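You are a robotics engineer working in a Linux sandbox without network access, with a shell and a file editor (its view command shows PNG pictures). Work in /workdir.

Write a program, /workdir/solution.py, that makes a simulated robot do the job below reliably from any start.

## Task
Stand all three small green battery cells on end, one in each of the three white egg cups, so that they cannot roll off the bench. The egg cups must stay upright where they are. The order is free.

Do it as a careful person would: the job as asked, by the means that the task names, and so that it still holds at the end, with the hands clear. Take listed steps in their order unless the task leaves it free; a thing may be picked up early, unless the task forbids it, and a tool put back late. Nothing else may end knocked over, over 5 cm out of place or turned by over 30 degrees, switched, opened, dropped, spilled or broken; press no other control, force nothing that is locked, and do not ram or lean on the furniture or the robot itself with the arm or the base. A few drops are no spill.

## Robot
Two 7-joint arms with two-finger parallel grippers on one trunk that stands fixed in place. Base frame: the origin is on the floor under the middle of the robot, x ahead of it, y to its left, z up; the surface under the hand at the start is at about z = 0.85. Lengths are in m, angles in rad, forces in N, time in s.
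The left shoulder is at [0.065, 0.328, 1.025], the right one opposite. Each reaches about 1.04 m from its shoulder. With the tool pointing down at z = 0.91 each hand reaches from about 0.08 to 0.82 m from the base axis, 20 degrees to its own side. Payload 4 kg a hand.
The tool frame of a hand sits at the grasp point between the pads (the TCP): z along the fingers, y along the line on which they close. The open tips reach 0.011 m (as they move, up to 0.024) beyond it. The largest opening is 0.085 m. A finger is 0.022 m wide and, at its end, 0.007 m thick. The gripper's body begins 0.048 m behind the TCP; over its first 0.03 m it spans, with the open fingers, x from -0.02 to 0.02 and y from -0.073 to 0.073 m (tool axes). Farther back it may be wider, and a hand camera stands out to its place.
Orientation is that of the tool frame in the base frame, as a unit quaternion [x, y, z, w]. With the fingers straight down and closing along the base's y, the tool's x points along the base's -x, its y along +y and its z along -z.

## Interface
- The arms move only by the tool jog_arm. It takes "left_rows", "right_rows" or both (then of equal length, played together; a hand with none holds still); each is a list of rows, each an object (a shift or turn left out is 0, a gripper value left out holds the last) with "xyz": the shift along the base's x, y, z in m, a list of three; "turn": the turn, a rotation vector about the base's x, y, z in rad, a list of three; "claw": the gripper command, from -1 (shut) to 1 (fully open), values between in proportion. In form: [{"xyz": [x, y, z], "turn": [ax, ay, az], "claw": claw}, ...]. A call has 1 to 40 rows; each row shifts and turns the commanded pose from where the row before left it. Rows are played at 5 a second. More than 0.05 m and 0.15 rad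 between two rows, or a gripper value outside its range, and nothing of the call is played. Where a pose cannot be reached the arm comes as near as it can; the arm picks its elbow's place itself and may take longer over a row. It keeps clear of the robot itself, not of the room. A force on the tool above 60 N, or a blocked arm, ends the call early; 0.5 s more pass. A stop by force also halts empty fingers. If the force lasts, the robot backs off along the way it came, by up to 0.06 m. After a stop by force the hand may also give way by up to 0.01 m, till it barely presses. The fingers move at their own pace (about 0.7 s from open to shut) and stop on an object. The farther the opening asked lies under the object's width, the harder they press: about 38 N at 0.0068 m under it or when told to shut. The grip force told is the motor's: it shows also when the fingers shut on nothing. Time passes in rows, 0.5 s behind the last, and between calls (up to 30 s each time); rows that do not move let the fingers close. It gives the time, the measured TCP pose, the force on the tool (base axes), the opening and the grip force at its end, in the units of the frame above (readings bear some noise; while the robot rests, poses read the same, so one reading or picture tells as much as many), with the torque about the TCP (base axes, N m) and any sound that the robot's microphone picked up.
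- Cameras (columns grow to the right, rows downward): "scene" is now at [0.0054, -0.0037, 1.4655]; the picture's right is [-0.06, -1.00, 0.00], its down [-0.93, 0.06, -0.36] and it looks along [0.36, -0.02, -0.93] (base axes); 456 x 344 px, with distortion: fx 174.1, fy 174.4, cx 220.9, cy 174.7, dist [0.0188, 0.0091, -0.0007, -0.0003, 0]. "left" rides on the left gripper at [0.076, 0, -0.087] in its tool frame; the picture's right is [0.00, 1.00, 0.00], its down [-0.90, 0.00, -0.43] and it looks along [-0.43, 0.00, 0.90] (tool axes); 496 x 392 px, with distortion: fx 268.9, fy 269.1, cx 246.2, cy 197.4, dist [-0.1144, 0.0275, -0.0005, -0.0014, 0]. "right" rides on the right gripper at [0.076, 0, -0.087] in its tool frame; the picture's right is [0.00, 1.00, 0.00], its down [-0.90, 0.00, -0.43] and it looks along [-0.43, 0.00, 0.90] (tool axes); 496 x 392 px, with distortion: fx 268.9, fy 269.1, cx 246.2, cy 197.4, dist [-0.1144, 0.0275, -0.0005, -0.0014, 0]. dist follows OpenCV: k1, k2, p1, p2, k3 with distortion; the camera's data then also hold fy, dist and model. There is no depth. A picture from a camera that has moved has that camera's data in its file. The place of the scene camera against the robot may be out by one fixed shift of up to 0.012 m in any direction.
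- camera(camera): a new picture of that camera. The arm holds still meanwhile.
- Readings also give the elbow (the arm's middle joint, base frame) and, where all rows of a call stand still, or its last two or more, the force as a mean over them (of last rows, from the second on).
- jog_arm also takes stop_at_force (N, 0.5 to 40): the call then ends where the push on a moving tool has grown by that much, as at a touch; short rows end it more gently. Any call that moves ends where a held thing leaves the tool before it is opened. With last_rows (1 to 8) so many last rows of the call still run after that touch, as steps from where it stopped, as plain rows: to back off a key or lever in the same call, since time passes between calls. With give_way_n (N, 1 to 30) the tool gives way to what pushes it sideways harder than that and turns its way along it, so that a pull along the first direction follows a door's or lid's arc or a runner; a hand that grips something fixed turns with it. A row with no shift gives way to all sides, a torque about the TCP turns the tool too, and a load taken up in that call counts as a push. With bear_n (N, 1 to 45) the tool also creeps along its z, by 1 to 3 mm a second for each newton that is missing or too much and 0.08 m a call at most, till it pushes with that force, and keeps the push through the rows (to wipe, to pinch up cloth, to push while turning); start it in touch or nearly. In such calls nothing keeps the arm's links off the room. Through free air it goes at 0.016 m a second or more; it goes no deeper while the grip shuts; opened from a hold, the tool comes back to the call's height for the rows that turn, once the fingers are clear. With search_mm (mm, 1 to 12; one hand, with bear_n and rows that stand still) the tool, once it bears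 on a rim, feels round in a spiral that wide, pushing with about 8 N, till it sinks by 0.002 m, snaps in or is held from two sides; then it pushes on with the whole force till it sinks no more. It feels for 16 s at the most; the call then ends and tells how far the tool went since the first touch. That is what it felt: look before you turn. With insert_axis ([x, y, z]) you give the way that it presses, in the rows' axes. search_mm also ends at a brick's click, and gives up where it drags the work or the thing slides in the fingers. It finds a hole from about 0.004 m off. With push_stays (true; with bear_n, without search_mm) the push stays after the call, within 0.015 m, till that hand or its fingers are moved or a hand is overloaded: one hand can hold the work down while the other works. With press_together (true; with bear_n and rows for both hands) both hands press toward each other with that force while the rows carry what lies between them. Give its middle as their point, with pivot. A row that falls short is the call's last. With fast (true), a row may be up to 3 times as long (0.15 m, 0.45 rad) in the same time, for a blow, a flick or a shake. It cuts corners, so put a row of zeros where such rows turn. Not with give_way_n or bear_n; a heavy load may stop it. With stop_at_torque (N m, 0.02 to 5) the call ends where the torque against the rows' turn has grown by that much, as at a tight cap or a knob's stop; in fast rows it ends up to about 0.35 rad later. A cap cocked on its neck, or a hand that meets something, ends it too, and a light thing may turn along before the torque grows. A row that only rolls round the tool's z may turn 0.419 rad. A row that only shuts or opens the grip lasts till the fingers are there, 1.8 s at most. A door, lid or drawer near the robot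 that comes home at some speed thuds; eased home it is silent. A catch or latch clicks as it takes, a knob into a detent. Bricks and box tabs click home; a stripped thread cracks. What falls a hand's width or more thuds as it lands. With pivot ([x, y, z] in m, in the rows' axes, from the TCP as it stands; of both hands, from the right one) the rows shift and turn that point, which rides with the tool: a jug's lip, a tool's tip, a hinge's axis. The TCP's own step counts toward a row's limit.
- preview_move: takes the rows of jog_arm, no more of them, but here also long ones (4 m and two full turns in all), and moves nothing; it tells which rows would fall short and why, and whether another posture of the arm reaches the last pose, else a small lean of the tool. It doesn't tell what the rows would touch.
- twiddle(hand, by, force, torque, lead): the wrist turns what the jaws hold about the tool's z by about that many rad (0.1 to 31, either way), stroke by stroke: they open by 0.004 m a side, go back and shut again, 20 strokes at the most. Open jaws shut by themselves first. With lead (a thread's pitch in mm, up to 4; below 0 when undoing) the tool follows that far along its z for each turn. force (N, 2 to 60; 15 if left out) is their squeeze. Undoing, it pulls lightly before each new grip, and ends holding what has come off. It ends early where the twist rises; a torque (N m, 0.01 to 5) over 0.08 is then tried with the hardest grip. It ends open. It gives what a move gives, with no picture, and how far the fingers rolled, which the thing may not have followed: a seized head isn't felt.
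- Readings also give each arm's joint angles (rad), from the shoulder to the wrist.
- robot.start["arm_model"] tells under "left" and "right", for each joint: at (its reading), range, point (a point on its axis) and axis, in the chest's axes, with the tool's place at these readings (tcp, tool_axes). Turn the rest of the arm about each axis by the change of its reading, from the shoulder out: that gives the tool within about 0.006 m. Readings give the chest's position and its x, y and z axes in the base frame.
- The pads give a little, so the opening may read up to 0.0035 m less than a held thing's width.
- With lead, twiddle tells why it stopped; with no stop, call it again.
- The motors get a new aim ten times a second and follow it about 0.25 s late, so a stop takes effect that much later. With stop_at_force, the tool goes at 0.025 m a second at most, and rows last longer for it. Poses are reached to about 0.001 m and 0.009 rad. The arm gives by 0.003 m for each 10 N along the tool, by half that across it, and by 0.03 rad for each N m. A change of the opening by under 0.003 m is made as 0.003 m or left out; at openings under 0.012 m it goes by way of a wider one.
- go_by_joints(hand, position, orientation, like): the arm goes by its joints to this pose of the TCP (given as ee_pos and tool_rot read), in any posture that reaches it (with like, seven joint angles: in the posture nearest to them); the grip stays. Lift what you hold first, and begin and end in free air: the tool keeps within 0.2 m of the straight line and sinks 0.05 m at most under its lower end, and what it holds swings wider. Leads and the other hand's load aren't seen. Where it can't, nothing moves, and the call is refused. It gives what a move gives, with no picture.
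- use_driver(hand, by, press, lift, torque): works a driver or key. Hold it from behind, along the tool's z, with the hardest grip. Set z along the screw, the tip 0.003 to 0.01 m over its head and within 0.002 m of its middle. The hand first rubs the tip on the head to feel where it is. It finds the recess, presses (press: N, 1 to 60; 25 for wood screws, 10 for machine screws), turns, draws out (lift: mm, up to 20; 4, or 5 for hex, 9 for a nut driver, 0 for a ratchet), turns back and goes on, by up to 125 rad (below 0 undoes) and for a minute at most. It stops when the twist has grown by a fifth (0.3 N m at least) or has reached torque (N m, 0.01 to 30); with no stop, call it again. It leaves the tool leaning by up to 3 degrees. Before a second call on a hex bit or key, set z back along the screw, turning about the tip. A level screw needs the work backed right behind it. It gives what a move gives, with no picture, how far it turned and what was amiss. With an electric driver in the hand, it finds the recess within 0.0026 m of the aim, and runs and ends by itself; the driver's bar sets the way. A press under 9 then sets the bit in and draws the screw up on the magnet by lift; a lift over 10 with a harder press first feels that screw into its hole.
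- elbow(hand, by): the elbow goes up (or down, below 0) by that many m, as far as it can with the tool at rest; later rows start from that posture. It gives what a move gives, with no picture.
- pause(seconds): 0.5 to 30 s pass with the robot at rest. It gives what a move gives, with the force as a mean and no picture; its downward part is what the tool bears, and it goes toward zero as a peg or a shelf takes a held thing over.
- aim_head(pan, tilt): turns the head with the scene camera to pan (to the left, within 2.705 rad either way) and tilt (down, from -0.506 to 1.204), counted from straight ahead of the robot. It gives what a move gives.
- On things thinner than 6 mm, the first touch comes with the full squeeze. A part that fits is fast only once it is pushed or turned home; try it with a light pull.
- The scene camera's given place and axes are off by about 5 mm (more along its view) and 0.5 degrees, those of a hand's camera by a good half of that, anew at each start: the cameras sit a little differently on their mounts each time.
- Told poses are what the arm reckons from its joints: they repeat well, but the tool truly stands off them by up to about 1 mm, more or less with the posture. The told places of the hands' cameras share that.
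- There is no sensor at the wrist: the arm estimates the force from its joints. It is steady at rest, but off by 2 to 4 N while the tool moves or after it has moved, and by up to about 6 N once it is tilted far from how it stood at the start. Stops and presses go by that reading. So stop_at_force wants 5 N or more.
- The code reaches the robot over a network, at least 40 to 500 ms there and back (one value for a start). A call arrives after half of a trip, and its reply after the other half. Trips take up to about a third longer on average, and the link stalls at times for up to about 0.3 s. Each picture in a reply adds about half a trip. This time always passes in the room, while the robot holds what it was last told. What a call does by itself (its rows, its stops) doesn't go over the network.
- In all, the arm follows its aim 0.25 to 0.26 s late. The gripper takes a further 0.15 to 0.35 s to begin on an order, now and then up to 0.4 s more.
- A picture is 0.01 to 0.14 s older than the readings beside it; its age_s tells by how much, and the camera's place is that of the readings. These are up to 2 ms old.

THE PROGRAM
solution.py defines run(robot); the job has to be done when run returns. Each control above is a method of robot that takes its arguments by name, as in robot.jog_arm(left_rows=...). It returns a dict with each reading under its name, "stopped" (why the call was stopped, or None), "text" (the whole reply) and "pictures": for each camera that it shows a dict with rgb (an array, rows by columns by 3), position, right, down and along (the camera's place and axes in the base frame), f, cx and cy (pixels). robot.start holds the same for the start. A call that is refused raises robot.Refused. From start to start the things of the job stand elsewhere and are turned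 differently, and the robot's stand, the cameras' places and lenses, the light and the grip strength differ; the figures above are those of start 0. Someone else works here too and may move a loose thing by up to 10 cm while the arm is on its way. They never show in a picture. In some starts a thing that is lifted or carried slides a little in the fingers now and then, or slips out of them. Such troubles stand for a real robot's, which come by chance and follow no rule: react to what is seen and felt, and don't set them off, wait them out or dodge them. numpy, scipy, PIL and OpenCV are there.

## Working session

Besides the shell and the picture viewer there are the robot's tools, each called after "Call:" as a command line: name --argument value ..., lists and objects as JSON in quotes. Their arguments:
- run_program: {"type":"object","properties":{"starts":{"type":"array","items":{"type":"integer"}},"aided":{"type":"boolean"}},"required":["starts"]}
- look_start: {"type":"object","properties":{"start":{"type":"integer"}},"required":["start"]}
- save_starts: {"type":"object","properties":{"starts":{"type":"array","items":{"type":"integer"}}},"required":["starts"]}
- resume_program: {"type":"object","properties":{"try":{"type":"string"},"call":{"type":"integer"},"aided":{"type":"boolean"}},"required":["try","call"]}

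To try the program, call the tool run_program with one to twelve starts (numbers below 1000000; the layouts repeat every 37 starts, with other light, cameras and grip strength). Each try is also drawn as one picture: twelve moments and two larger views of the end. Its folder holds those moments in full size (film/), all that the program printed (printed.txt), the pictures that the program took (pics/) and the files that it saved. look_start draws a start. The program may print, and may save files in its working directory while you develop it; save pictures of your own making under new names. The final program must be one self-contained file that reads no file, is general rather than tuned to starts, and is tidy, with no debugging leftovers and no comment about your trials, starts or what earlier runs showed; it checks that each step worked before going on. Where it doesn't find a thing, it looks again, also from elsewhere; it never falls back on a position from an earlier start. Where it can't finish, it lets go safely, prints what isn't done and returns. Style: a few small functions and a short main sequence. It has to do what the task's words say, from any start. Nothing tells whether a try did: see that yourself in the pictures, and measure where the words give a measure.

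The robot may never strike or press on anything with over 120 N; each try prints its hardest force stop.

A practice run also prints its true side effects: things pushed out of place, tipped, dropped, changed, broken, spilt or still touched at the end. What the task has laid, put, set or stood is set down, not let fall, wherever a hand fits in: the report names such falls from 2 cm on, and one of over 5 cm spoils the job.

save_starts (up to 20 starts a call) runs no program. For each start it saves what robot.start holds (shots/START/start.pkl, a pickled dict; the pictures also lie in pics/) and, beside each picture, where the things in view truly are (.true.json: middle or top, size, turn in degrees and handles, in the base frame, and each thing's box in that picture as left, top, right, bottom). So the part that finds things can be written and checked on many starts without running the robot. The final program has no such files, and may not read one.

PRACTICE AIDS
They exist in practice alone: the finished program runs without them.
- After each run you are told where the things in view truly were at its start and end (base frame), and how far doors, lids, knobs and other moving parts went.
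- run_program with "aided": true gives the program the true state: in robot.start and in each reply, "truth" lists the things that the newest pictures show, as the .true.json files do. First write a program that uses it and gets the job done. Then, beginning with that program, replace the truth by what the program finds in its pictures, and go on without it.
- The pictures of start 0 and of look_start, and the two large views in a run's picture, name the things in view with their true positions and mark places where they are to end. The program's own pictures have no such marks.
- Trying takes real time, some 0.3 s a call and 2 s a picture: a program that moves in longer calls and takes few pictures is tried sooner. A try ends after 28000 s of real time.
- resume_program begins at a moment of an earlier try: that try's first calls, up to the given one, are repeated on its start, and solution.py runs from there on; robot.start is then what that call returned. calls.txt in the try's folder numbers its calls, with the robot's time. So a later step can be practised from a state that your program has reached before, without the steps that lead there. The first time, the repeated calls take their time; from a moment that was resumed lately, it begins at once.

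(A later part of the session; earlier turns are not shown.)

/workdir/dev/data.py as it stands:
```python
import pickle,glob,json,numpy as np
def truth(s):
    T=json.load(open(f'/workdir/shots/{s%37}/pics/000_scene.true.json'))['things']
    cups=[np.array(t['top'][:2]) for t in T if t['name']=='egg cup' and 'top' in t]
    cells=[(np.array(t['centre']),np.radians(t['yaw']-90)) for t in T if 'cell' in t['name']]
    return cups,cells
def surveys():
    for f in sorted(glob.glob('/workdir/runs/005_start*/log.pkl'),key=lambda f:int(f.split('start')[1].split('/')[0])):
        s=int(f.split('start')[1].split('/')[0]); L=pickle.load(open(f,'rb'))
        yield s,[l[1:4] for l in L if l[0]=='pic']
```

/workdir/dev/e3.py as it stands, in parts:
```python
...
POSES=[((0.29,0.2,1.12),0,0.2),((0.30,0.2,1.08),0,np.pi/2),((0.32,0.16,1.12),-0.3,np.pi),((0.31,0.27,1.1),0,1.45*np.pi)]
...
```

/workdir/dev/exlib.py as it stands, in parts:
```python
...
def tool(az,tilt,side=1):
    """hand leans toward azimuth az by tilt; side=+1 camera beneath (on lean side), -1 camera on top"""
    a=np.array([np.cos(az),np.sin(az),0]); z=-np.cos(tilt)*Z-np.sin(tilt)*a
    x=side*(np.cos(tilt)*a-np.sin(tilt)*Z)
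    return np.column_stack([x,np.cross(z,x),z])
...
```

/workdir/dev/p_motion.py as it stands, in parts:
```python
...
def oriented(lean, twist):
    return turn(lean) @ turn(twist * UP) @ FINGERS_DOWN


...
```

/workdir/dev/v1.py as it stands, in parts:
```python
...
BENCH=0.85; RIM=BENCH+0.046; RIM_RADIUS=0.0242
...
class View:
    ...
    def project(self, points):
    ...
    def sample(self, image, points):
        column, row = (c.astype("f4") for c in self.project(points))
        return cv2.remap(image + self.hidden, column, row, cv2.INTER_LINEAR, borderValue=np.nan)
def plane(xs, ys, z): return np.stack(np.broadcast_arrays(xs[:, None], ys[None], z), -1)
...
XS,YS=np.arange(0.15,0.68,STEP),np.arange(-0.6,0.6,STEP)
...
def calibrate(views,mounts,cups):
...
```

```bash
cd /workdir
cat > dev/obs.py <<'E'
from v1 import *
from p_motion import oriented
from exlib import tool
CAM=np.array([0.076,0,-0.087]); CAX=np.array([[0,1,0],[-0.903,0,-0.43],[-0.43,0,0.903]])
def view(p,R,m):
    v=View.__new__(View); ax=CAX@R.T; v.mount=m
    v.picture=dict(position=p+R@CAM,right=ax[0],down=ax[1],along=ax[2],f=268.9,fy=269.1,cx=246.2,cy=197.4,dist=[-0.1144,0.0275,0,0,0]); return v
def vis(v,c,r=0.028):
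    a=np.arange(12)*np.pi/6; u,w=v.project(c+r*np.c_[np.cos(a),np.sin(a),0*a])
    return ((u>0)&(u<495)&(w>0)&~((w>228)&(abs(u-246)>78)|(w>345))).all()
def jac(f,x): 
    f0=f(x); return np.array([(f(x+1e-5*e)-f0)/1e-5 for e in np.eye(len(x))]).T
def ev(POSES):
    out=[];cnt=[];cc=[]
    for s in range(27):
        cups=[np.r_[c,RIM] for c in truth(s)[0]]; M=np.zeros((2,6))
        V=[view(np.array(p)*[1,m,1],oriented([l[1]*m,l[0],0],t*m),M[i]) for p,l,t in POSES for i,m in enumerate((1,-1))]
        obs=[(v,k) for v in V for k in range(3) if vis(v,cups[k])]; cnt+= [sum(k==j for _,k in obs) for j in range(3)]
        cc+=[sum(vis(v,c[0]) for v in V) for c in truth(s)[1]]
        def res(x):
            M[:]=x[:12].reshape(2,6); C=x[12:].reshape(-1,2)
            return np.r_[np.concatenate([np.array(v.project(np.r_[C[k],RIM]))/0.45 for v,k in obs]),(M/np.repeat([0.0028,0.0045],3)).ravel(),C.ravel()/0.1]
        x0=np.r_[np.zeros(12),np.array(cups)[:,:2].ravel()]; J=jac(res,x0); cov=np.linalg.inv(J.T@J); M[:]=0
        for i in range(2):
            R=tool(np.pi,0.8,1); v=view(np.array([-0.017,0,0.93+0.06]),R,M[i])
            def px(x): M[i]=x[:6]; return np.array(v.project(np.r_[x[6:],RIM]))
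            G=jac(px,np.zeros(8)); M[:]=0; A=np.linalg.solve(G[:,6:],G[:,:6]); out.append(np.r_[np.sqrt(np.diag(A@cov[6*i:6*i+6,6*i:6*i+6]@A.T)),np.sqrt(np.diag(cov)[12:].max())]*1000)
    print('hover sd x,y; cup sd: mean',np.mean(out,0),'max',np.max(out,0),'views/cup min %d mean %.1f; /cell min %d'%(min(cnt),np.mean(cnt),min(cc)))
pi=np.pi
ev([((0.29,0.2,1.12),(0,0),0.2),((0.30,0.2,1.08),(0,0),pi/2),((0.32,0.16,1.12),(-0.3,0),pi),((0.31,0.27,1.1),(0,0),1.45*pi)])
ev([((0.29,0.2,1.17),(-0.25,0),0.2),((0.30,0.2,1.17),(-0.25,0),pi/2),((0.32,0.2,1.17),(-0.35,0),pi),((0.31,0.3,1.17),(-0.25,0),1.45*pi)])
ev([((0.29,0.27,1.17),(-0.25,0),0.4),((0.30,0.14,1.1),(-0.25,0),0.6),((0.32,0.14,1.08),(-0.4,0),pi),((0.32,0.3,1.15),(-0.35,0),1.1*pi)])
ev([((0.29,0.27,1.17),(-0.25,0),0.4),((0.30,0.14,1.06),(-0.25,0.3),pi/2),((0.32,0.14,1.06),(-0.4,0),pi),((0.32,0.3,1.17),(-0.35,0),1.1*pi)])
ev([((0.29,0.27,1.17),(-0.25,0),0.4),((0.30,0.14,1.1),(-0.25,0),0.4),((0.30,0.14,1.06),(-0.25,0.3),pi/2),((0.32,0.14,1.06),(-0.4,0),pi),((0.32,0.3,1.17),(-0.35,0),1.1*pi)])
ev([((0.29,0.27,1.17),(-0.25,0),0.4),((0.30,0.14,1.1),(-0.25,0),0.4),((0.32,0.14,1.1),(-0.4,0),pi),((0.32,0.3,1.17),(-0.35,0),1.1*pi),((0.31,0.25,1.05),(-0.3,0.4),1.4*pi)])
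E
python3 dev/obs.py
```

```text
hover sd x,y; cup sd: mean [1.1654 0.7831 0.8679] max [2.0849 1.65   1.7091] views/cup min 1 mean 3.5; /cell min 3
hover sd x,y; cup sd: mean [1.2328 0.8257 0.7617] max [1.639  1.0554 0.9368] views/cup min 3 mean 5.0; /cell min 2
hover sd x,y; cup sd: mean [1.0366 0.5814 4.1792] max [  1.3055   0.728  100.    ] views/cup min 0 mean 5.0; /cell min 0
hover sd x,y; cup sd: mean [1.0351 0.6738 4.4319] max [  1.3252   1.2437 100.    ] views/cup min 0 mean 4.2; /cell min 0
hover sd x,y; cup sd: mean [0.8872 0.5206 0.4961] max [1.2432 0.7761 0.6999] views/cup min 1 mean 5.6; /cell min 0
hover sd x,y; cup sd: mean [1.0579 0.5724 0.4692] max [1.2323 0.7519 0.7167] views/cup min 1 mean 5.4; /cell min 0
```

```bash
cd /workdir; ls; ls dev; cat dev/p_motion.py; cat dev/e3.py
```

```text
dev
pics
runs
shots
solution.py
start0
crop.py
data.py
e1.py
e2.py
e3.py
exlib.py
handview.py
kin.py
m.png
m2.png
mont.py
obs.py
p_motion.py
summ.py
survey_sim.py
t1.py
v0.py
v1.py
import cv2
import numpy as np
from scipy.spatial.transform import Rotation

UP = np.array([0.0, 0.0, 1.0])
FINGERS_DOWN = np.diag([-1.0, 1.0, -1.0])


def turn(vector):
    return cv2.Rodrigues(np.asarray(vector, float))[0]


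def turn_between(a, b):
    return Rotation.from_matrix(b @ a.T).as_rotvec()


def oriented(lean, twist):
    return turn(lean) @ turn(twist * UP) @ FINGERS_DOWN


def lean_and_twist(rot):
    axis = np.cross(rot[:, 2], UP)
    sine = np.linalg.norm(axis)
    lean = axis / max(sine, 1e-9) * np.arctan2(sine, -rot[2, 2])
    rest = turn(-lean) @ rot @ FINGERS_DOWN
    return lean, np.arctan2(rest[1, 0], rest[0, 0])


def line(start, goal, long_way=False, step=0.04):
    (lean0, twist0), (lean1, twist1) = lean_and_twist(start[1]), lean_and_twist(goal[1])
    twist = (twist1 - twist0 + np.pi) % (2 * np.pi) - np.pi
    twist -= long_way * np.copysign(2 * np.pi, twist)
    shift, lean = goal[0] - start[0], lean1 - lean0
    count = int(max(np.linalg.norm(shift) / step, (np.linalg.norm(lean) + abs(twist)) / 0.14)) + 1
    return [(start[0] + f * shift, oriented(lean0 + f * lean, twist0 + f * twist))
            for f in np.arange(1, count + 1) / count]


class Arm:
    def __init__(self, robot, name):
        self.robot, self.name = robot, name
        self.side = 1 if name == "left" else -1
        self.model = {k: np.array(v, float) for k, v in robot.start["arm_model"][name].items()}
        self.chest = np.array(robot.start["chest position"])
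        self.note(robot.start)
        self.pose = self.measured

    def note(self, reply):
        self.measured = (np.array(reply[self.name + "_ee_pos"]),
                         Rotation.from_quat(reply[self.name + "_tool_rot"]).as_matrix())
        self.joints = np.array(reply[self.name + "_joint angles"])
        self.opening = reply[self.name + "_opening"]

    def forward(self, joints):
        model, rot, shift, points, axes = self.model, np.eye(3), self.chest, [], []
        for point, axis, angle in zip(model["point"], model["axis"], joints - model["at"]):
            points.append(rot @ point + shift)
            axes.append(rot @ axis)
            rot = rot @ turn(axis * angle)
            shift = points[-1] - rot @ point
        return rot @ model["tcp"] + shift, rot @ model["tool_axes"].T, np.array(points), np.array(axes)

    def track(self, joints, poses):
        spare = []
        for position, orientation in poses + poses[-1:]:
            tcp, rot, points, axes = self.forward(joints)
            jacobian = np.vstack([np.cross(axes, tcp - points).T, axes.T])
            error = np.r_[position - tcp, turn_between(rot, orientation)]
            joints = joints + jacobian.T @ np.linalg.solve(jacobian @ jacobian.T + 1e-4 * np.eye(6), error)
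            low, high = self.model["range"].T
            spare.append(min((joints - low).min(), (high - joints).min()))
        return joints, min(spare)

    def rows(self, start, poses):
        return [{"xyz": (b[0] - a[0]).tolist(), "turn": turn_between(a[1], b[1]).tolist()}
                for a, b in zip([start] + poses, poses)]

    def follow(self, poses, **options):
        for first in range(0, len(poses), 40):
            part = poses[first:first + 40]
            reply = self.robot.jog_arm(**{self.name + "_rows": self.rows(self.pose, part)}, **options)
            self.note(reply)
            self.pose = self.measured if reply["stopped"] else part[-1]
            if reply["stopped"]:
                return reply["stopped"]
import pickle
np.set_printoptions(precision=3, suppress=True, linewidth=150)
POSES=[((0.29,0.2,1.12),0,0.2),((0.30,0.2,1.08),0,np.pi/2),((0.32,0.16,1.12),-0.3,np.pi),((0.31,0.27,1.1),0,1.45*np.pi)]
LOG=[]
def go(a,goal):
    opts=[line(a.pose,goal,w) for w in (False,True)]
    res=[a.track(a.joints,o) for o in opts]
    i=0 if res[0][1]>0.1 or res[0][1]>res[1][1] else 1
    q0=a.joints; p0=a.pose
    s=a.follow(opts[i])
    LOG.append(('move',a.name,q0,p0,opts[i],a.joints))
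    print(a.name,i,'pred',res[i][0],round(res[i][1],2),'got',a.joints,'err',a.measured[0]-goal[0],s)
def run(robot):
    arms=[Arm(robot,n) for n in ('left','right')]
    for a in arms:
        go(a,(np.array([0.29,a.pose[0][1],a.pose[0][2]]),a.pose[1]))
        go(a,(np.array([0.29,0.2*a.side,1.12]),a.pose[1]))
        r=robot.elbow(hand=a.name,by=0.2); a.note(r); print('elbow',a.joints,r[a.name+'_elbow'],r['stopped'],r['time_s'])
    for p,l,t in POSES:
        for a in arms:
            go(a,(np.array(p)*[1,a.side,1],oriented([0,l,0],t*a.side)))
        for a in arms:
            r=robot.camera(camera=a.name); LOG.append(('pic',a.name,a.measured,r['pictures'][a.name],r.get('truth')))
    r=robot.aim_head(pan=0.0,tilt=1.0); r=robot.camera(camera='scene'); LOG.append(('pic','scene',None,r['pictures']['scene'],r.get('truth')))
    pickle.dump(LOG,open('log.pkl','wb'))
```

```bash
cd /workdir; cat dev/v1.py; cat dev/data.py; cat dev/exlib.py; cat dev/e2.py
```

```text
import sys; sys.path.insert(0,'/workdir/dev')
from data import *
import cv2, warnings, time
from scipy import ndimage
from scipy.optimize import least_squares
warnings.simplefilter('ignore')
np.set_printoptions(precision=1, suppress=True, linewidth=170)
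BENCH=0.85; RIM=BENCH+0.046; RIM_RADIUS=0.0242
def turn(v): return cv2.Rodrigues(np.asarray(v,float))[0]
class View:
    def __init__(self, picture, mount):
        self.picture, self.mount = picture, mount
        red, green, blue = np.log(cv2.GaussianBlur(picture["rgb"].astype("f4"), (0, 0), 0.6) + 8).transpose(2, 0, 1)
        self.blue, self.pale, self.green = blue, blue - red, green - np.maximum(red, blue)
        row, column = np.indices(red.shape)
        self.hidden = np.where((row > 228) & (abs(column - picture["cx"]) > 78) | (row > 345), np.nan, 0).astype("f4")
    def frame(self):
        axes = np.array([self.picture[k] for k in ("right", "down", "along")])
        return self.picture["position"] + self.mount[:3] @ axes, turn(self.mount[3:]) @ axes
    def project(self, points):
        position, axes = self.frame()
        local = (points - position) @ axes.T
        x, y = (local[..., i] / np.maximum(local[..., 2], 1e-3) for i in (0, 1))
        k1, k2, p1, p2, _ = self.picture["dist"]
        r2 = x * x + y * y
        gain = 1 + k1 * r2 + k2 * r2 * r2 + 2 * p1 * y + 2 * p2 * x
        return (self.picture["cx"] + self.picture["f"] * (x * gain + p2 * r2),
                self.picture["cy"] + self.picture["fy"] * (y * gain + p1 * r2))
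    def sample(self, image, points):
        column, row = (c.astype("f4") for c in self.project(points))
        return cv2.remap(image + self.hidden, column, row, cv2.INTER_LINEAR, borderValue=np.nan)
def plane(xs, ys, z): return np.stack(np.broadcast_arrays(xs[:, None], ys[None], z), -1)
STEP=0.002
XS,YS=np.arange(0.15,0.68,STEP),np.arange(-0.6,0.6,STEP)
def fuse(views,name,z):
    maps=np.array([v.sample(getattr(v,name),plane(XS,YS,z)) for v in views])
    return np.where(np.isfinite(maps).sum(0)>=2,np.nanmedian(maps,0),np.nan)
def find_cups(views,n=3):
    pale=fuse(views,'pale',RIM); pale=np.where(np.isnan(pale),np.nanmedian(pale),pale)
    pale=cv2.GaussianBlur(pale,(0,0),0.8); middle=cv2.GaussianBlur(pale,(0,0),3)
    ring=lambda r,a: np.roll(pale,(-round(r/STEP*np.cos(a)),-round(r/STEP*np.sin(a))),(0,1))
    steps=[np.minimum(ring(RIM_RADIUS-0.004,a),middle)-ring(RIM_RADIUS+0.005,a) for a in np.arange(24)*np.pi/12]
    score=cv2.GaussianBlur(np.sort(steps,0)[3:14].mean(0),(0,0),1)
    out=[]
    for _ in range(n):
        i,j=np.unravel_index(score.argmax(),score.shape); out.append((np.array([XS[i],YS[j],RIM]),score[i,j]))
        score[np.hypot(XS[:,None]-XS[i],YS-YS[j])<0.04]=-9
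    return out
W=(1,1); TAU=0.03
def fit_rim(view,near,reach=0.012,R=None):
    R=R or RIM_RADIUS
    step=0.0005; half=round((R+0.003)/step); offsets=np.arange(-half-round(reach/step),half+round(reach/step)+1)*step
    points=plane(near[0]+offsets,near[1]+offsets,RIM)
    dx,dy=np.mgrid[-half:half+1,-half:half+1]*step; radius=np.hypot(dx,dy)+1e-9
    ring=np.exp(-0.5*((radius-R)/0.0005)**2); ring/=ring.sum(); score=0
    for w,image in zip(W,(view.blue,view.pale)):
        gx,gy=np.gradient(view.sample(image,points)); size=np.sqrt(gx**2+gy**2+TAU**2)
        for g,d in ((gx,dx),(gy,dy)):
            score=score-w*cv2.matchTemplate(np.nan_to_num(g/size).astype('f4'),(ring*d/radius).astype('f4'),cv2.TM_CCORR)/sum(W)
    score=cv2.resize(score,None,fx=3,fy=3,interpolation=cv2.INTER_CUBIC)
    i,j=np.unravel_index(score.argmax(),score.shape)
    return np.array([*(near[:2]+(np.array([i,j])-(len(score)-1)/2)*step/3),RIM]),score[i,j]
def whole(view,c):
    a=np.arange(12)*np.pi/6; P=c+0.028*np.c_[np.cos(a),np.sin(a),0*a]
    return np.isfinite(view.sample(view.pale,P[None])).all()
def calibrate(views,mounts,cups):
    obs=[]
    for v in views:
        for k,c in enumerate(cups):
            if whole(v,c):
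                f,sc=fit_rim(v,c)
                if sc>0.2: obs.append((v,k,np.array(v.project(f)),sc))
    def res(x):
        mounts[:]=x[:12].reshape(2,6); C=x[12:].reshape(-1,2)
        return np.r_[np.concatenate([(np.array(v.project(np.r_[C[k],RIM]))-px)/0.4 for v,k,px,_ in obs]),(mounts/np.repeat([0.003,0.005],3)).ravel()]
    r=least_squares(res,np.r_[mounts.ravel(),np.array(cups)[:,:2].ravel()],loss='soft_l1',f_scale=1.5,x_scale=0.001); e=res(r.x)
    return r.x[12:].reshape(-1,2),e[:-12]*0.4,[o[3] for o in obs]
if __name__=='__main__':
    for s,P in surveys():
        t=time.time(); M=np.zeros((2,6)); V=[View(p[2],M[int(p[0]=='right')]) for p in P[:8]]
        cups,_=truth(s); f=find_cups(V,5)
        err=[min(np.linalg.norm(c[:2]-t_) for t_ in cups)*1000 for c,_ in f]
        C,e,sc=calibrate(V,M,[c for c,_ in f[:3]])
        E=np.array([min((c-t_ for t_ in cups),key=np.linalg.norm) for c in C])*1000
        print(s,np.array([x[1]*100 for x in f]).astype(int),np.array(err[:3]),'n',len(sc),'minsc %.2f rms %.2f max %.1f'%(min(sc),e.std(),abs(e).max()),E.ravel(),(M*1000).ravel().round().astype(int),'%.1fs'%(time.time()-t))
import pickle,glob,json,numpy as np
def truth(s):
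    T=json.load(open(f'/workdir/shots/{s%37}/pics/000_scene.true.json'))['things']
    cups=[np.array(t['top'][:2]) for t in T if t['name']=='egg cup' and 'top' in t]
    cells=[(np.array(t['centre']),np.radians(t['yaw']-90)) for t in T if 'cell' in t['name']]
    return cups,cells
def surveys():
    for f in sorted(glob.glob('/workdir/runs/005_start*/log.pkl'),key=lambda f:int(f.split('start')[1].split('/')[0])):
        s=int(f.split('start')[1].split('/')[0]); L=pickle.load(open(f,'rb'))
        yield s,[l[1:4] for l in L if l[0]=='pic']
import numpy as np, pickle, time
from scipy.spatial.transform import Rotation as Rot
np.set_printoptions(precision=4, suppress=True, linewidth=150)
Z=np.array([0,0,1.])
def tool(az,tilt,side=1):
    """hand leans toward azimuth az by tilt; side=+1 camera beneath (on lean side), -1 camera on top"""
    a=np.array([np.cos(az),np.sin(az),0]); z=-np.cos(tilt)*Z-np.sin(tilt)*a
    x=side*(np.cos(tilt)*a-np.sin(tilt)*Z)
    return np.column_stack([x,np.cross(z,x),z])
class Ex:
    def __init__(s,robot): s.r=robot; s.last=robot.start; s.pics=[]
    def pose(s,h): return np.array(s.last[h+'_ee_pos']),Rot.from_quat(s.last[h+'_tool_rot']).as_matrix()
    def rows(s,h,p,R,step=0.04,astep=0.13):
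        p0,R0=s.pose(h); d=np.array(p)-p0; w=Rot.from_matrix(R@R0.T).as_rotvec()
        n=int(max(1,np.ceil(np.linalg.norm(d)/step),np.ceil(np.linalg.norm(w)/astep)))
        return [dict(xyz=(d/n).tolist(),turn=(w/n).tolist()) for _ in range(n)]
    def jog(s,h,rows,**k):
        s.last=s.r.jog_arm(**{h+'_rows':rows},**k); return s.last
    def move(s,h,p,R,step=0.04,claw=None,**k):
        rows=s.rows(h,p,R,step)
        if claw is not None: rows[0]['claw']=claw
        r=s.jog(h,rows,**k); p1,R1=s.pose(h)
        print('move',h,'t',r['time_s'],'err',p1-p,Rot.from_matrix(R1@R.T).as_rotvec(),'F',r[h+'_force'],'op',r[h+'_opening'],'q',r[h+'_joint angles'],r['stopped'],list(r.get('pictures') or []))
        return r
    def claw(s,h,c):
        r=s.jog(h,[dict(claw=c)]); print('claw',c,'t',r['time_s'],r[h+'_opening'],r[h+'_finger_force'],r[h+'_force'],r['stopped']); return r
    def look(s,c):
        r=s.r.camera(camera=c); s.pics.append((c,r)); pickle.dump(s.pics,open('looks.pkl','wb')); return r
DOWN=np.diag([-1.,1,-1])
def rv(w): return Rot.from_rotvec(w).as_matrix()
def lean_twist(R):
    w=np.cross(-Z,R[:,2]); s=np.linalg.norm(w); w=w/max(s,1e-9)*np.arctan2(s,-R[2,2])
    M=rv(-w)@R@DOWN.T
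    return w,np.arctan2(M[1,0],M[0,0])
def glide(e,h,p,R,way=0,claw=None):
    p0,R0=e.pose(h); w0,t0=lean_twist(R0); w1,t1=lean_twist(R); dt=(t1-t0+np.pi)%(2*np.pi)-np.pi
    if way*dt<0: dt+=way*2*np.pi
    n=int(np.ceil(max(np.linalg.norm(p-p0)/0.04,(np.linalg.norm(w1-w0)+abs(dt))/0.14,1))); rows=[];Rp=R0
    for f in np.linspace(0,1,n+1)[1:]:
        Rn=rv(w0+f*(w1-w0))@rv(Z*(t0+f*dt))@DOWN; rows.append(dict(xyz=((p-p0)/n).tolist(),turn=Rot.from_matrix(Rn@Rp.T).as_rotvec().tolist())); Rp=Rn
    if claw is not None: rows[0]['claw']=claw
    for i in range(0,n,40): r=e.jog(h,rows[i:i+40])
    p1,R1=e.pose(h); print('glide',h,'t',r['time_s'],'err',p1-p,Rot.from_matrix(R1@R.T).as_rotvec(),'op',r[h+'_opening'],'q',r[h+'_joint angles'],r['stopped'])
def tr(r): print('   truth',[{k:v for k,v in t.items() if k not in('box','name')} for t in r['truth'] if 'cell' in t['name']])
def one(e,h,c,az,cup,az2,way0,way1,th,off):
    az=np.radians(az); az2=np.radians(az2); th=np.radians(th)
    a=np.array([np.cos(az),np.sin(az),0]); R=tool(az,th,-1)
    corner=np.array([*c,0.851])+a*(0.042-0.025)
    p=corner-0.0244*R[:,2]+0.011*R[:,0]
    glide(e,h,p+0.09*Z,R,way0,claw=-0.3); e.look(h)
    e.move(h,p+0.006*Z,R); e.look(h)
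    e.move(h,p,R,step=0.002,stop_at_force=6)
    e.claw(h,-1); tr(e.look(h))
    pg,Rg=e.pose(h); foot=Rg.T@(np.array([*c,0.8567])-0.025*a-pg)
    e.move(h,p+0.09*Z,R); tr(e.look(h))
    R2=tool(az2,np.pi/2-th,1); p2=np.array([*cup,0.872])+off-R2@foot
    glide(e,h,p2+0.07*Z,R2,way1); tr(e.look(h))
    e.move(h,p2+0.032*Z,R2); e.look(h)
    e.move(h,p2+0.006*Z,R2); e.look(h)
    e.move(h,p2-0.006*Z,R2,step=0.002,stop_at_force=6); tr(e.look(h))
    e.claw(h,-0.35); tr(e.look(h))
    pc,_=e.pose(h)
    e.move(h,pc-0.04*R2[:,2]+0.01*Z,R2); tr(e.look(h))
    e.move(h,pc-0.04*R2[:,2]+0.08*Z,R2); tr(e.look(h))
def run(robot):
    e=Ex(robot)
    e.move('left',[0.3,0.344,1.122],tool(np.pi,0))
    glide(e,'left',np.array([0.3,0.55,1.1]),tool(np.pi+0.8,0))
    e.move('right',[0.3,-0.1,1.05],tool(np.pi,0))
    one(e,'right',(0.302,-0.115),-71,(0.394,0.056),200,-1,1,45,np.zeros(3))
    glide(e,'right',np.array([0.3,0.05,1.05]),tool(np.pi,0))
    one(e,'right',(0.271,0.09),-79,(0.276,0.199),205,-1,1,38,np.array([0.004,0,0]))
```

```bash
cd /workdir; cat dev/obs.py | head -60; ls runs; ls runs/005_start2; python -c "
import sys; sys.path.insert(0,'dev')
from data import *
np.set_printoptions(precision=3,suppress=True,linewidth=200)
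for s in range(27):
    cups,cells=truth(s); print(s,'cups',np.array(cups).round(2).tolist(),'cells',[(c[:2].round(2).tolist(),int((np.degrees(a)+180)%360-180)) for c,a in cells])
"
```

```text
from v1 import *
from p_motion import oriented
from exlib import tool
CAM=np.array([0.076,0,-0.087]); CAX=np.array([[0,1,0],[-0.903,0,-0.43],[-0.43,0,0.903]])
def view(p,R,m):
    v=View.__new__(View); ax=CAX@R.T; v.mount=m
    v.picture=dict(position=p+R@CAM,right=ax[0],down=ax[1],along=ax[2],f=268.9,fy=269.1,cx=246.2,cy=197.4,dist=[-0.1144,0.0275,0,0,0]); return v
def vis(v,c,r=0.028):
    a=np.arange(12)*np.pi/6; u,w=v.project(c+r*np.c_[np.cos(a),np.sin(a),0*a])
    return ((u>0)&(u<495)&(w>0)&~((w>228)&(abs(u-246)>78)|(w>345))).all()
def jac(f,x): 
    f0=f(x); return np.array([(f(x+1e-5*e)-f0)/1e-5 for e in np.eye(len(x))]).T
def ev(POSES):
    out=[];cnt=[];cc=[]
    for s in range(27):
        cups=[np.r_[c,RIM] for c in truth(s)[0]]; M=np.zeros((2,6))
        V=[view(np.array(p)*[1,m,1],oriented([l[1]*m,l[0],0],t*m),M[i]) for p,l,t in POSES for i,m in enumerate((1,-1))]
        obs=[(v,k) for v in V for k in range(3) if vis(v,cups[k])]; cnt+= [sum(k==j for _,k in obs) for j in range(3)]
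        cc+=[sum(vis(v,c[0]) for v in V) for c in truth(s)[1]]
        def res(x):
            M[:]=x[:12].reshape(2,6); C=x[12:].reshape(-1,2)
            return np.r_[np.concatenate([np.array(v.project(np.r_[C[k],RIM]))/0.45 for v,k in obs]),(M/np.repeat([0.0028,0.0045],3)).ravel(),C.ravel()/0.1]
        x0=np.r_[np.zeros(12),np.array(cups)[:,:2].ravel()]; J=jac(res,x0); cov=np.linalg.inv(J.T@J); M[:]=0
        for i in range(2):
            R=tool(np.pi,0.8,1); v=view(np.array([-0.017,0,0.93+0.06]),R,M[i])
            def px(x): M[i]=x[:6]; return np.array(v.project(np.r_[x[6:],RIM]))
            G=jac(px,np.zeros(8)); M[:]=0; A=np.linalg.solve(G[:,6:],G[:,:6]); out.append(np.r_[np.sqrt(np.diag(A@cov[6*i:6*i+6,6*i:6*i+6]@A.T)),np.sqrt(np.diag(cov)[12:].max())]*1000)
    print('hover sd x,y; cup sd: mean',np.mean(out,0),'max',np.max(out,0),'views/cup min %d mean %.1f; /cell min %d'%(min(cnt),np.mean(cnt),min(cc)))
pi=np.pi
ev([((0.29,0.2,1.12),(0,0),0.2),((0.30,0.2,1.08),(0,0),pi/2),((0.32,0.16,1.12),(-0.3,0),pi),((0.31,0.27,1.1),(0,0),1.45*pi)])
ev([((0.29,0.2,1.17),(-0.25,0),0.2),((0.30,0.2,1.17),(-0.25,0),pi/2),((0.32,0.2,1.17),(-0.35,0),pi),((0.31,0.3,1.17),(-0.25,0),1.45*pi)])
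ev([((0.29,0.27,1.17),(-0.25,0),0.4),((0.30,0.14,1.1),(-0.25,0),0.6),((0.32,0.14,1.08),(-0.4,0),pi),((0.32,0.3,1.15),(-0.35,0),1.1*pi)])
ev([((0.29,0.27,1.17),(-0.25,0),0.4),((0.30,0.14,1.06),(-0.25,0.3),pi/2),((0.32,0.14,1.06),(-0.4,0),pi),((0.32,0.3,1.17),(-0.35,0),1.1*pi)])
ev([((0.29,0.27,1.17),(-0.25,0),0.4),((0.30,0.14,1.1),(-0.25,0),0.4),((0.30,0.14,1.06),(-0.25,0.3),pi/2),((0.32,0.14,1.06),(-0.4,0),pi),((0.32,0.3,1.17),(-0.35,0),1.1*pi)])
ev([((0.29,0.27,1.17),(-0.25,0),0.4),((0.30,0.14,1.1),(-0.25,0),0.4),((0.32,0.14,1.1),(-0.4,0),pi),((0.32,0.3,1.17),(-0.35,0),1.1*pi),((0.31,0.25,1.05),(-0.3,0.4),1.4*pi)])
003_start0
004_start0
005_start11
005_start15
005_start17
005_start2
005_start21
005_start22
005_start24
005_start3
005_start4
005_start5
005_start8
005_start9
calls.txt
film
film.png
log.pkl
pics
printed.txt
solution.py
0 cups [[0.28, 0.2], [0.39, 0.06], [0.33, -0.04]] cells [([0.3, 0.27], -154), ([0.27, 0.09], -79), ([0.3, -0.12], -71)]
1 cups [[0.42, 0.21], [0.34, 0.02], [0.36, -0.08]] cells [([0.35, 0.18], 34), ([0.3, 0.07], -180), ([0.26, -0.02], 126)]
2 cups [[0.29, 0.16], [0.39, -0.06], [0.33, -0.32]] cells [([0.4, 0.26], 55), ([0.3, -0.02], -76), ([0.28, -0.14], -166)]
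3 cups [[0.42, 0.17], [0.45, -0.09], [0.4, -0.18]] cells [([0.41, 0.25], -88), ([0.36, -0.0], -163), ([0.32, -0.14], 53)]
4 cups [[0.38, 0.21], [0.39, 0.04], [0.26, -0.14]] cells [([0.31, 0.24], -73), ([0.32, -0.02], 67), ([0.26, -0.05], -101)]
5 cups [[0.39, 0.23], [0.44, -0.03], [0.31, -0.12]] cells [([0.31, 0.36], 86), ([0.35, 0.02], -180), ([0.35, -0.17], -8)]
6 cups [[0.44, 0.3], [0.46, -0.02], [0.45, -0.15]] cells [([0.47, 0.21], 137), ([0.34, 0.05], 53), ([0.31, -0.14], 2)]
7 cups [[0.37, 0.1], [0.4, -0.06], [0.44, -0.27]] cells [([0.39, 0.18], -57), ([0.35, -0.01], -12), ([0.41, -0.18], 173)]
8 cups [[0.5, 0.24], [0.51, -0.02], [0.47, -0.36]] cells [([0.47, 0.33], 66), ([0.4, -0.07], -17), ([0.38, -0.12], 105)]
9 cups [[0.35, 0.22], [0.35, 0.01], [0.42, -0.13]] cells [([0.43, 0.3], -171), ([0.42, 0.07], 92), ([0.34, -0.12], 93)]
10 cups [[0.37, 0.17], [0.45, -0.1], [0.42, -0.24]] cells [([0.46, 0.18], 60), ([0.39, -0.06], 78), ([0.33, -0.2], -147)]
11 cups [[0.41, 0.25], [0.4, -0.01], [0.27, -0.06]] cells [([0.37, 0.18], -67), ([0.34, 0.04], -71), ([0.34, -0.09], -150)]
12 cups [[0.43, 0.23], [0.45, 0.03], [0.46, -0.1]] cells [([0.31, 0.21], -98), ([0.41, 0.09], -96), ([0.34, -0.02], 144)]
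13 cups [[0.31, 0.17], [0.47, 0.01], [0.42, -0.18]] cells [([0.45, 0.26], -118), ([0.4, -0.04], -179), ([0.36, -0.07], -167)]
14 cups [[0.36, 0.18], [0.35, -0.09], [0.39, -0.24]] cells [([0.44, 0.27], -175), ([0.37, -0.02], -19), ([0.29, -0.17], -70)]
15 cups [[0.3, 0.27], [0.42, 0.05], [0.39, -0.23]] cells [([0.42, 0.27], -15), ([0.31, 0.06], 32), ([0.31, -0.1], -111)]
16 cups [[0.39, 0.14], [0.34, -0.11], [0.37, -0.24]] cells [([0.25, 0.06], -117), ([0.33, -0.04], -32), ([0.27, -0.19], -129)]
17 cups [[0.41, 0.11], [0.36, 0.03], [0.47, -0.38]] cells [([0.43, 0.19], -77), ([0.42, -0.04], 27), ([0.41, -0.09], 37)]
18 cups [[0.38, 0.22], [0.47, 0.04], [0.46, -0.09]] cells [([0.37, 0.29], -27), ([0.35, -0.01], -67), ([0.39, -0.12], 123)]
19 cups [[0.44, 0.22], [0.42, 0.0], [0.41, -0.13]] cells [([0.31, 0.18], -60), ([0.34, 0.0], 179), ([0.33, -0.04], 69)]
20 cups [[0.32, 0.2], [0.4, -0.04], [0.48, -0.08]] cells [([0.45, 0.24], 146), ([0.32, -0.03], -36), ([0.39, -0.17], -142)]
21 cups [[0.46, 0.14], [0.37, 0.01], [0.47, -0.39]] cells [([0.49, 0.22], -32), ([0.43, -0.05], 94), ([0.52, -0.09], 106)]
22 cups [[0.42, 0.37], [0.44, 0.05], [0.43, -0.04]] cells [([0.46, 0.28], 108), ([0.45, 0.11], -26), ([0.43, -0.15], -14)]
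23 cups [[0.4, 0.16], [0.45, -0.02], [0.34, -0.07]] cells [([0.47, 0.26], -117), ([0.34, 0.04], -89), ([0.35, -0.14], -149)]
24 cups [[0.53, 0.24], [0.37, -0.04], [0.42, -0.4]] cells [([0.4, 0.16], -179), ([0.35, -0.12], -166), ([0.38, -0.23], -55)]
25 cups [[0.46, 0.22], [0.47, -0.04], [0.33, -0.17]] cells [([0.38, 0.16], 54), ([0.38, -0.05], 167), ([0.42, -0.15], -178)]
26 cups [[0.47, 0.29], [0.42, -0.04], [0.45, -0.26]] cells [([0.37, 0.18], 172), ([0.34, -0.02], 138), ([0.3, -0.13], -155)]
```

View /workdir/start0/pics/000_scene.png

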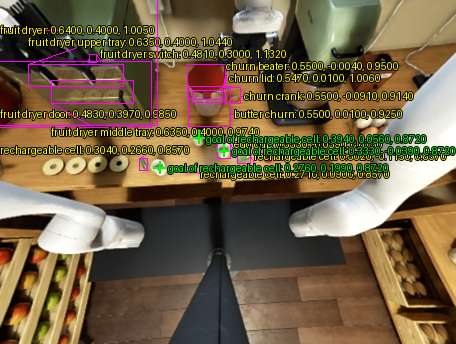

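```bash
cd /workdir/dev; cat > w1.py <<'E'
from v1 import *
rows=[]
for s,P in surveys():
    if s not in (2,8,22): continue
    M=np.zeros((2,6)); V=[View(p[2],M[int(p[0]=='right')]) for p in P[:8]]
    cups,_=truth(s); calibrate(V,M,[np.r_[c,RIM] for c in cups])
    pts=plane(XS,YS,BENCH)
    rgb=np.nanmedian([np.dstack([v.sample(v.picture['rgb'][...,k].astype('f4'),pts) for k in range(3)]) for v in V],0)
    pale=np.array([v.sample(v.pale,pts) for v in V]); gr=np.array([v.sample(v.green,pts) for v in V])
    mid=(slice(None),slice(80,130),slice(200,400))
    p0=np.nanmedian(pale[mid]); g0=np.nanmedian(gr[mid])
    d=np.hypot(pale-p0,1.5*(gr-g0))
    print(s,p0,g0,[round(float(np.nanmedian(p[80:130,200:400])),2) for p in pale])
    med=np.nanmedian(d,0)
    rows.append(np.hstack([np.nan_to_num(rgb),np.repeat(np.nan_to_num(med*400,nan=255).clip(0,255)[...,None],3,2)])[::-1])
cv2.imwrite('m.png',np.vstack(rows)[...,::-1].astype('u1'))
E
python w1.py
```

```text
2 -0.90381074 -0.27813065 [-0.9, -0.93, -0.91, -0.88, -0.89, -0.9, -0.9, -0.9]
8 -0.7217036 -0.21123394 [-0.73, -0.72, -0.75, -0.67, -0.71, -0.7, -0.75, -0.72]
22 -0.78030396 -0.24018861 [-0.78, -0.78, -0.74, -0.76, -0.77, -0.8, -0.79, -0.81]
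```

View /workdir/dev/m.png

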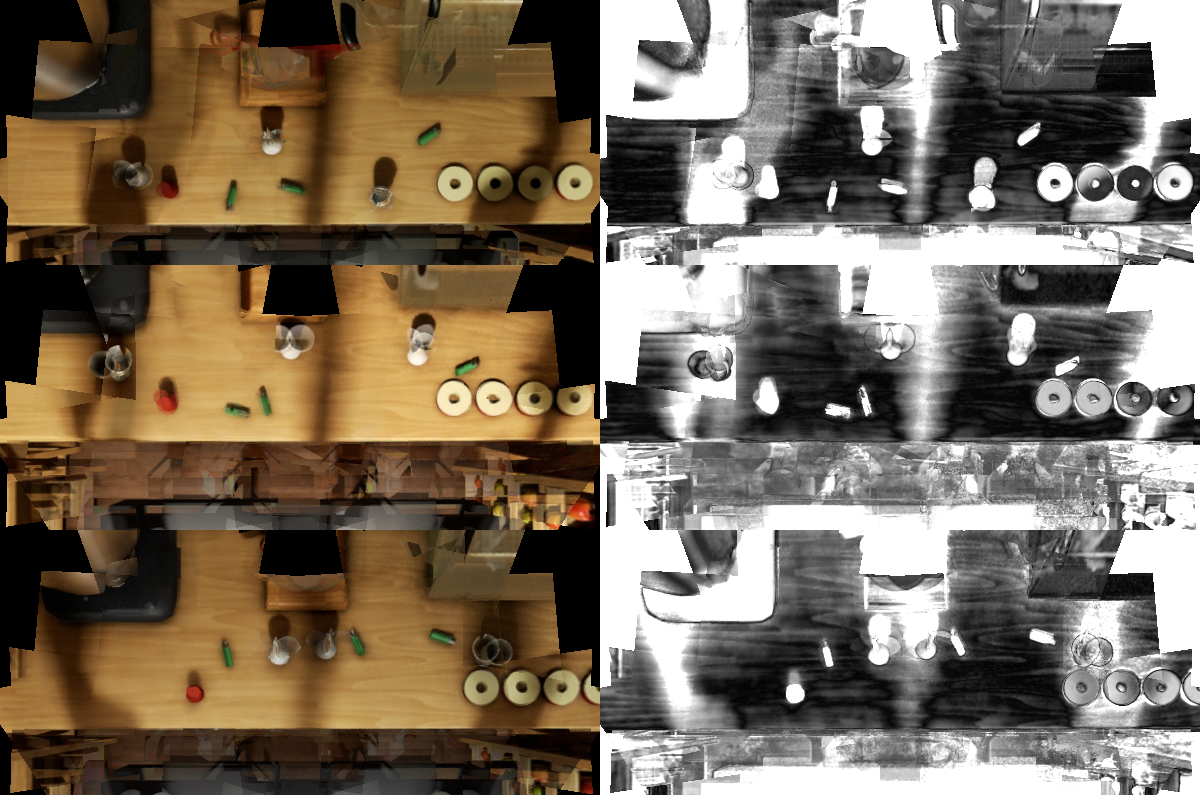

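```bash
cd /workdir/dev; cat > w2.py <<'E'
from v1 import *
rows=[]
def edges(v):
    L=np.log(cv2.GaussianBlur(v.picture['rgb'].astype('f4'),(0,0),1.0)+25)
    return np.hypot(*np.gradient(L,axis=(0,1))).max(2)
XS,YS=np.arange(0.15,0.68,0.003),np.arange(-0.6,0.6,0.003)
for s,P in surveys():
    if s not in (2,8,22,15): continue
    M=np.zeros((2,6)); V=[View(p[2],M[int(p[0]=='right')]) for p in P[:8]]
    cups,_=truth(s); calibrate(V,M,[np.r_[c,RIM] for c in cups])
    E=[edges(v) for v in V]; H=np.zeros((len(XS),len(YS))); t=time.time()
    hs=np.arange(0,0.06,0.005); S=[]
    for h in hs:
        m=np.array([v.sample(e,plane(XS,YS,BENCH+h)) for v,e in zip(V,E)])
        S.append(np.where(np.isfinite(m).sum(0)>=2,np.nanmin(m,0),0))
    S=np.array(S); best=S.max(0); H=hs[S.argmax(0)]
    col=cv2.applyColorMap((H/0.06*255).astype('u1'),cv2.COLORMAP_JET)*(best>0.035)[...,None]
    print(time.time()-t)
    rows.append(cv2.resize(np.hstack([np.repeat((best*2000).clip(0,255)[...,None],3,2),col])[::-1].astype('u1'),None,fx=1.5,fy=1.5,interpolation=cv2.INTER_NEAREST))
cv2.imwrite('m.png',np.vstack(rows))
E
python w2.py
```

```text
0.20058083534240723
0.16216373443603516
0.1695239543914795
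0.15909671783447266
```

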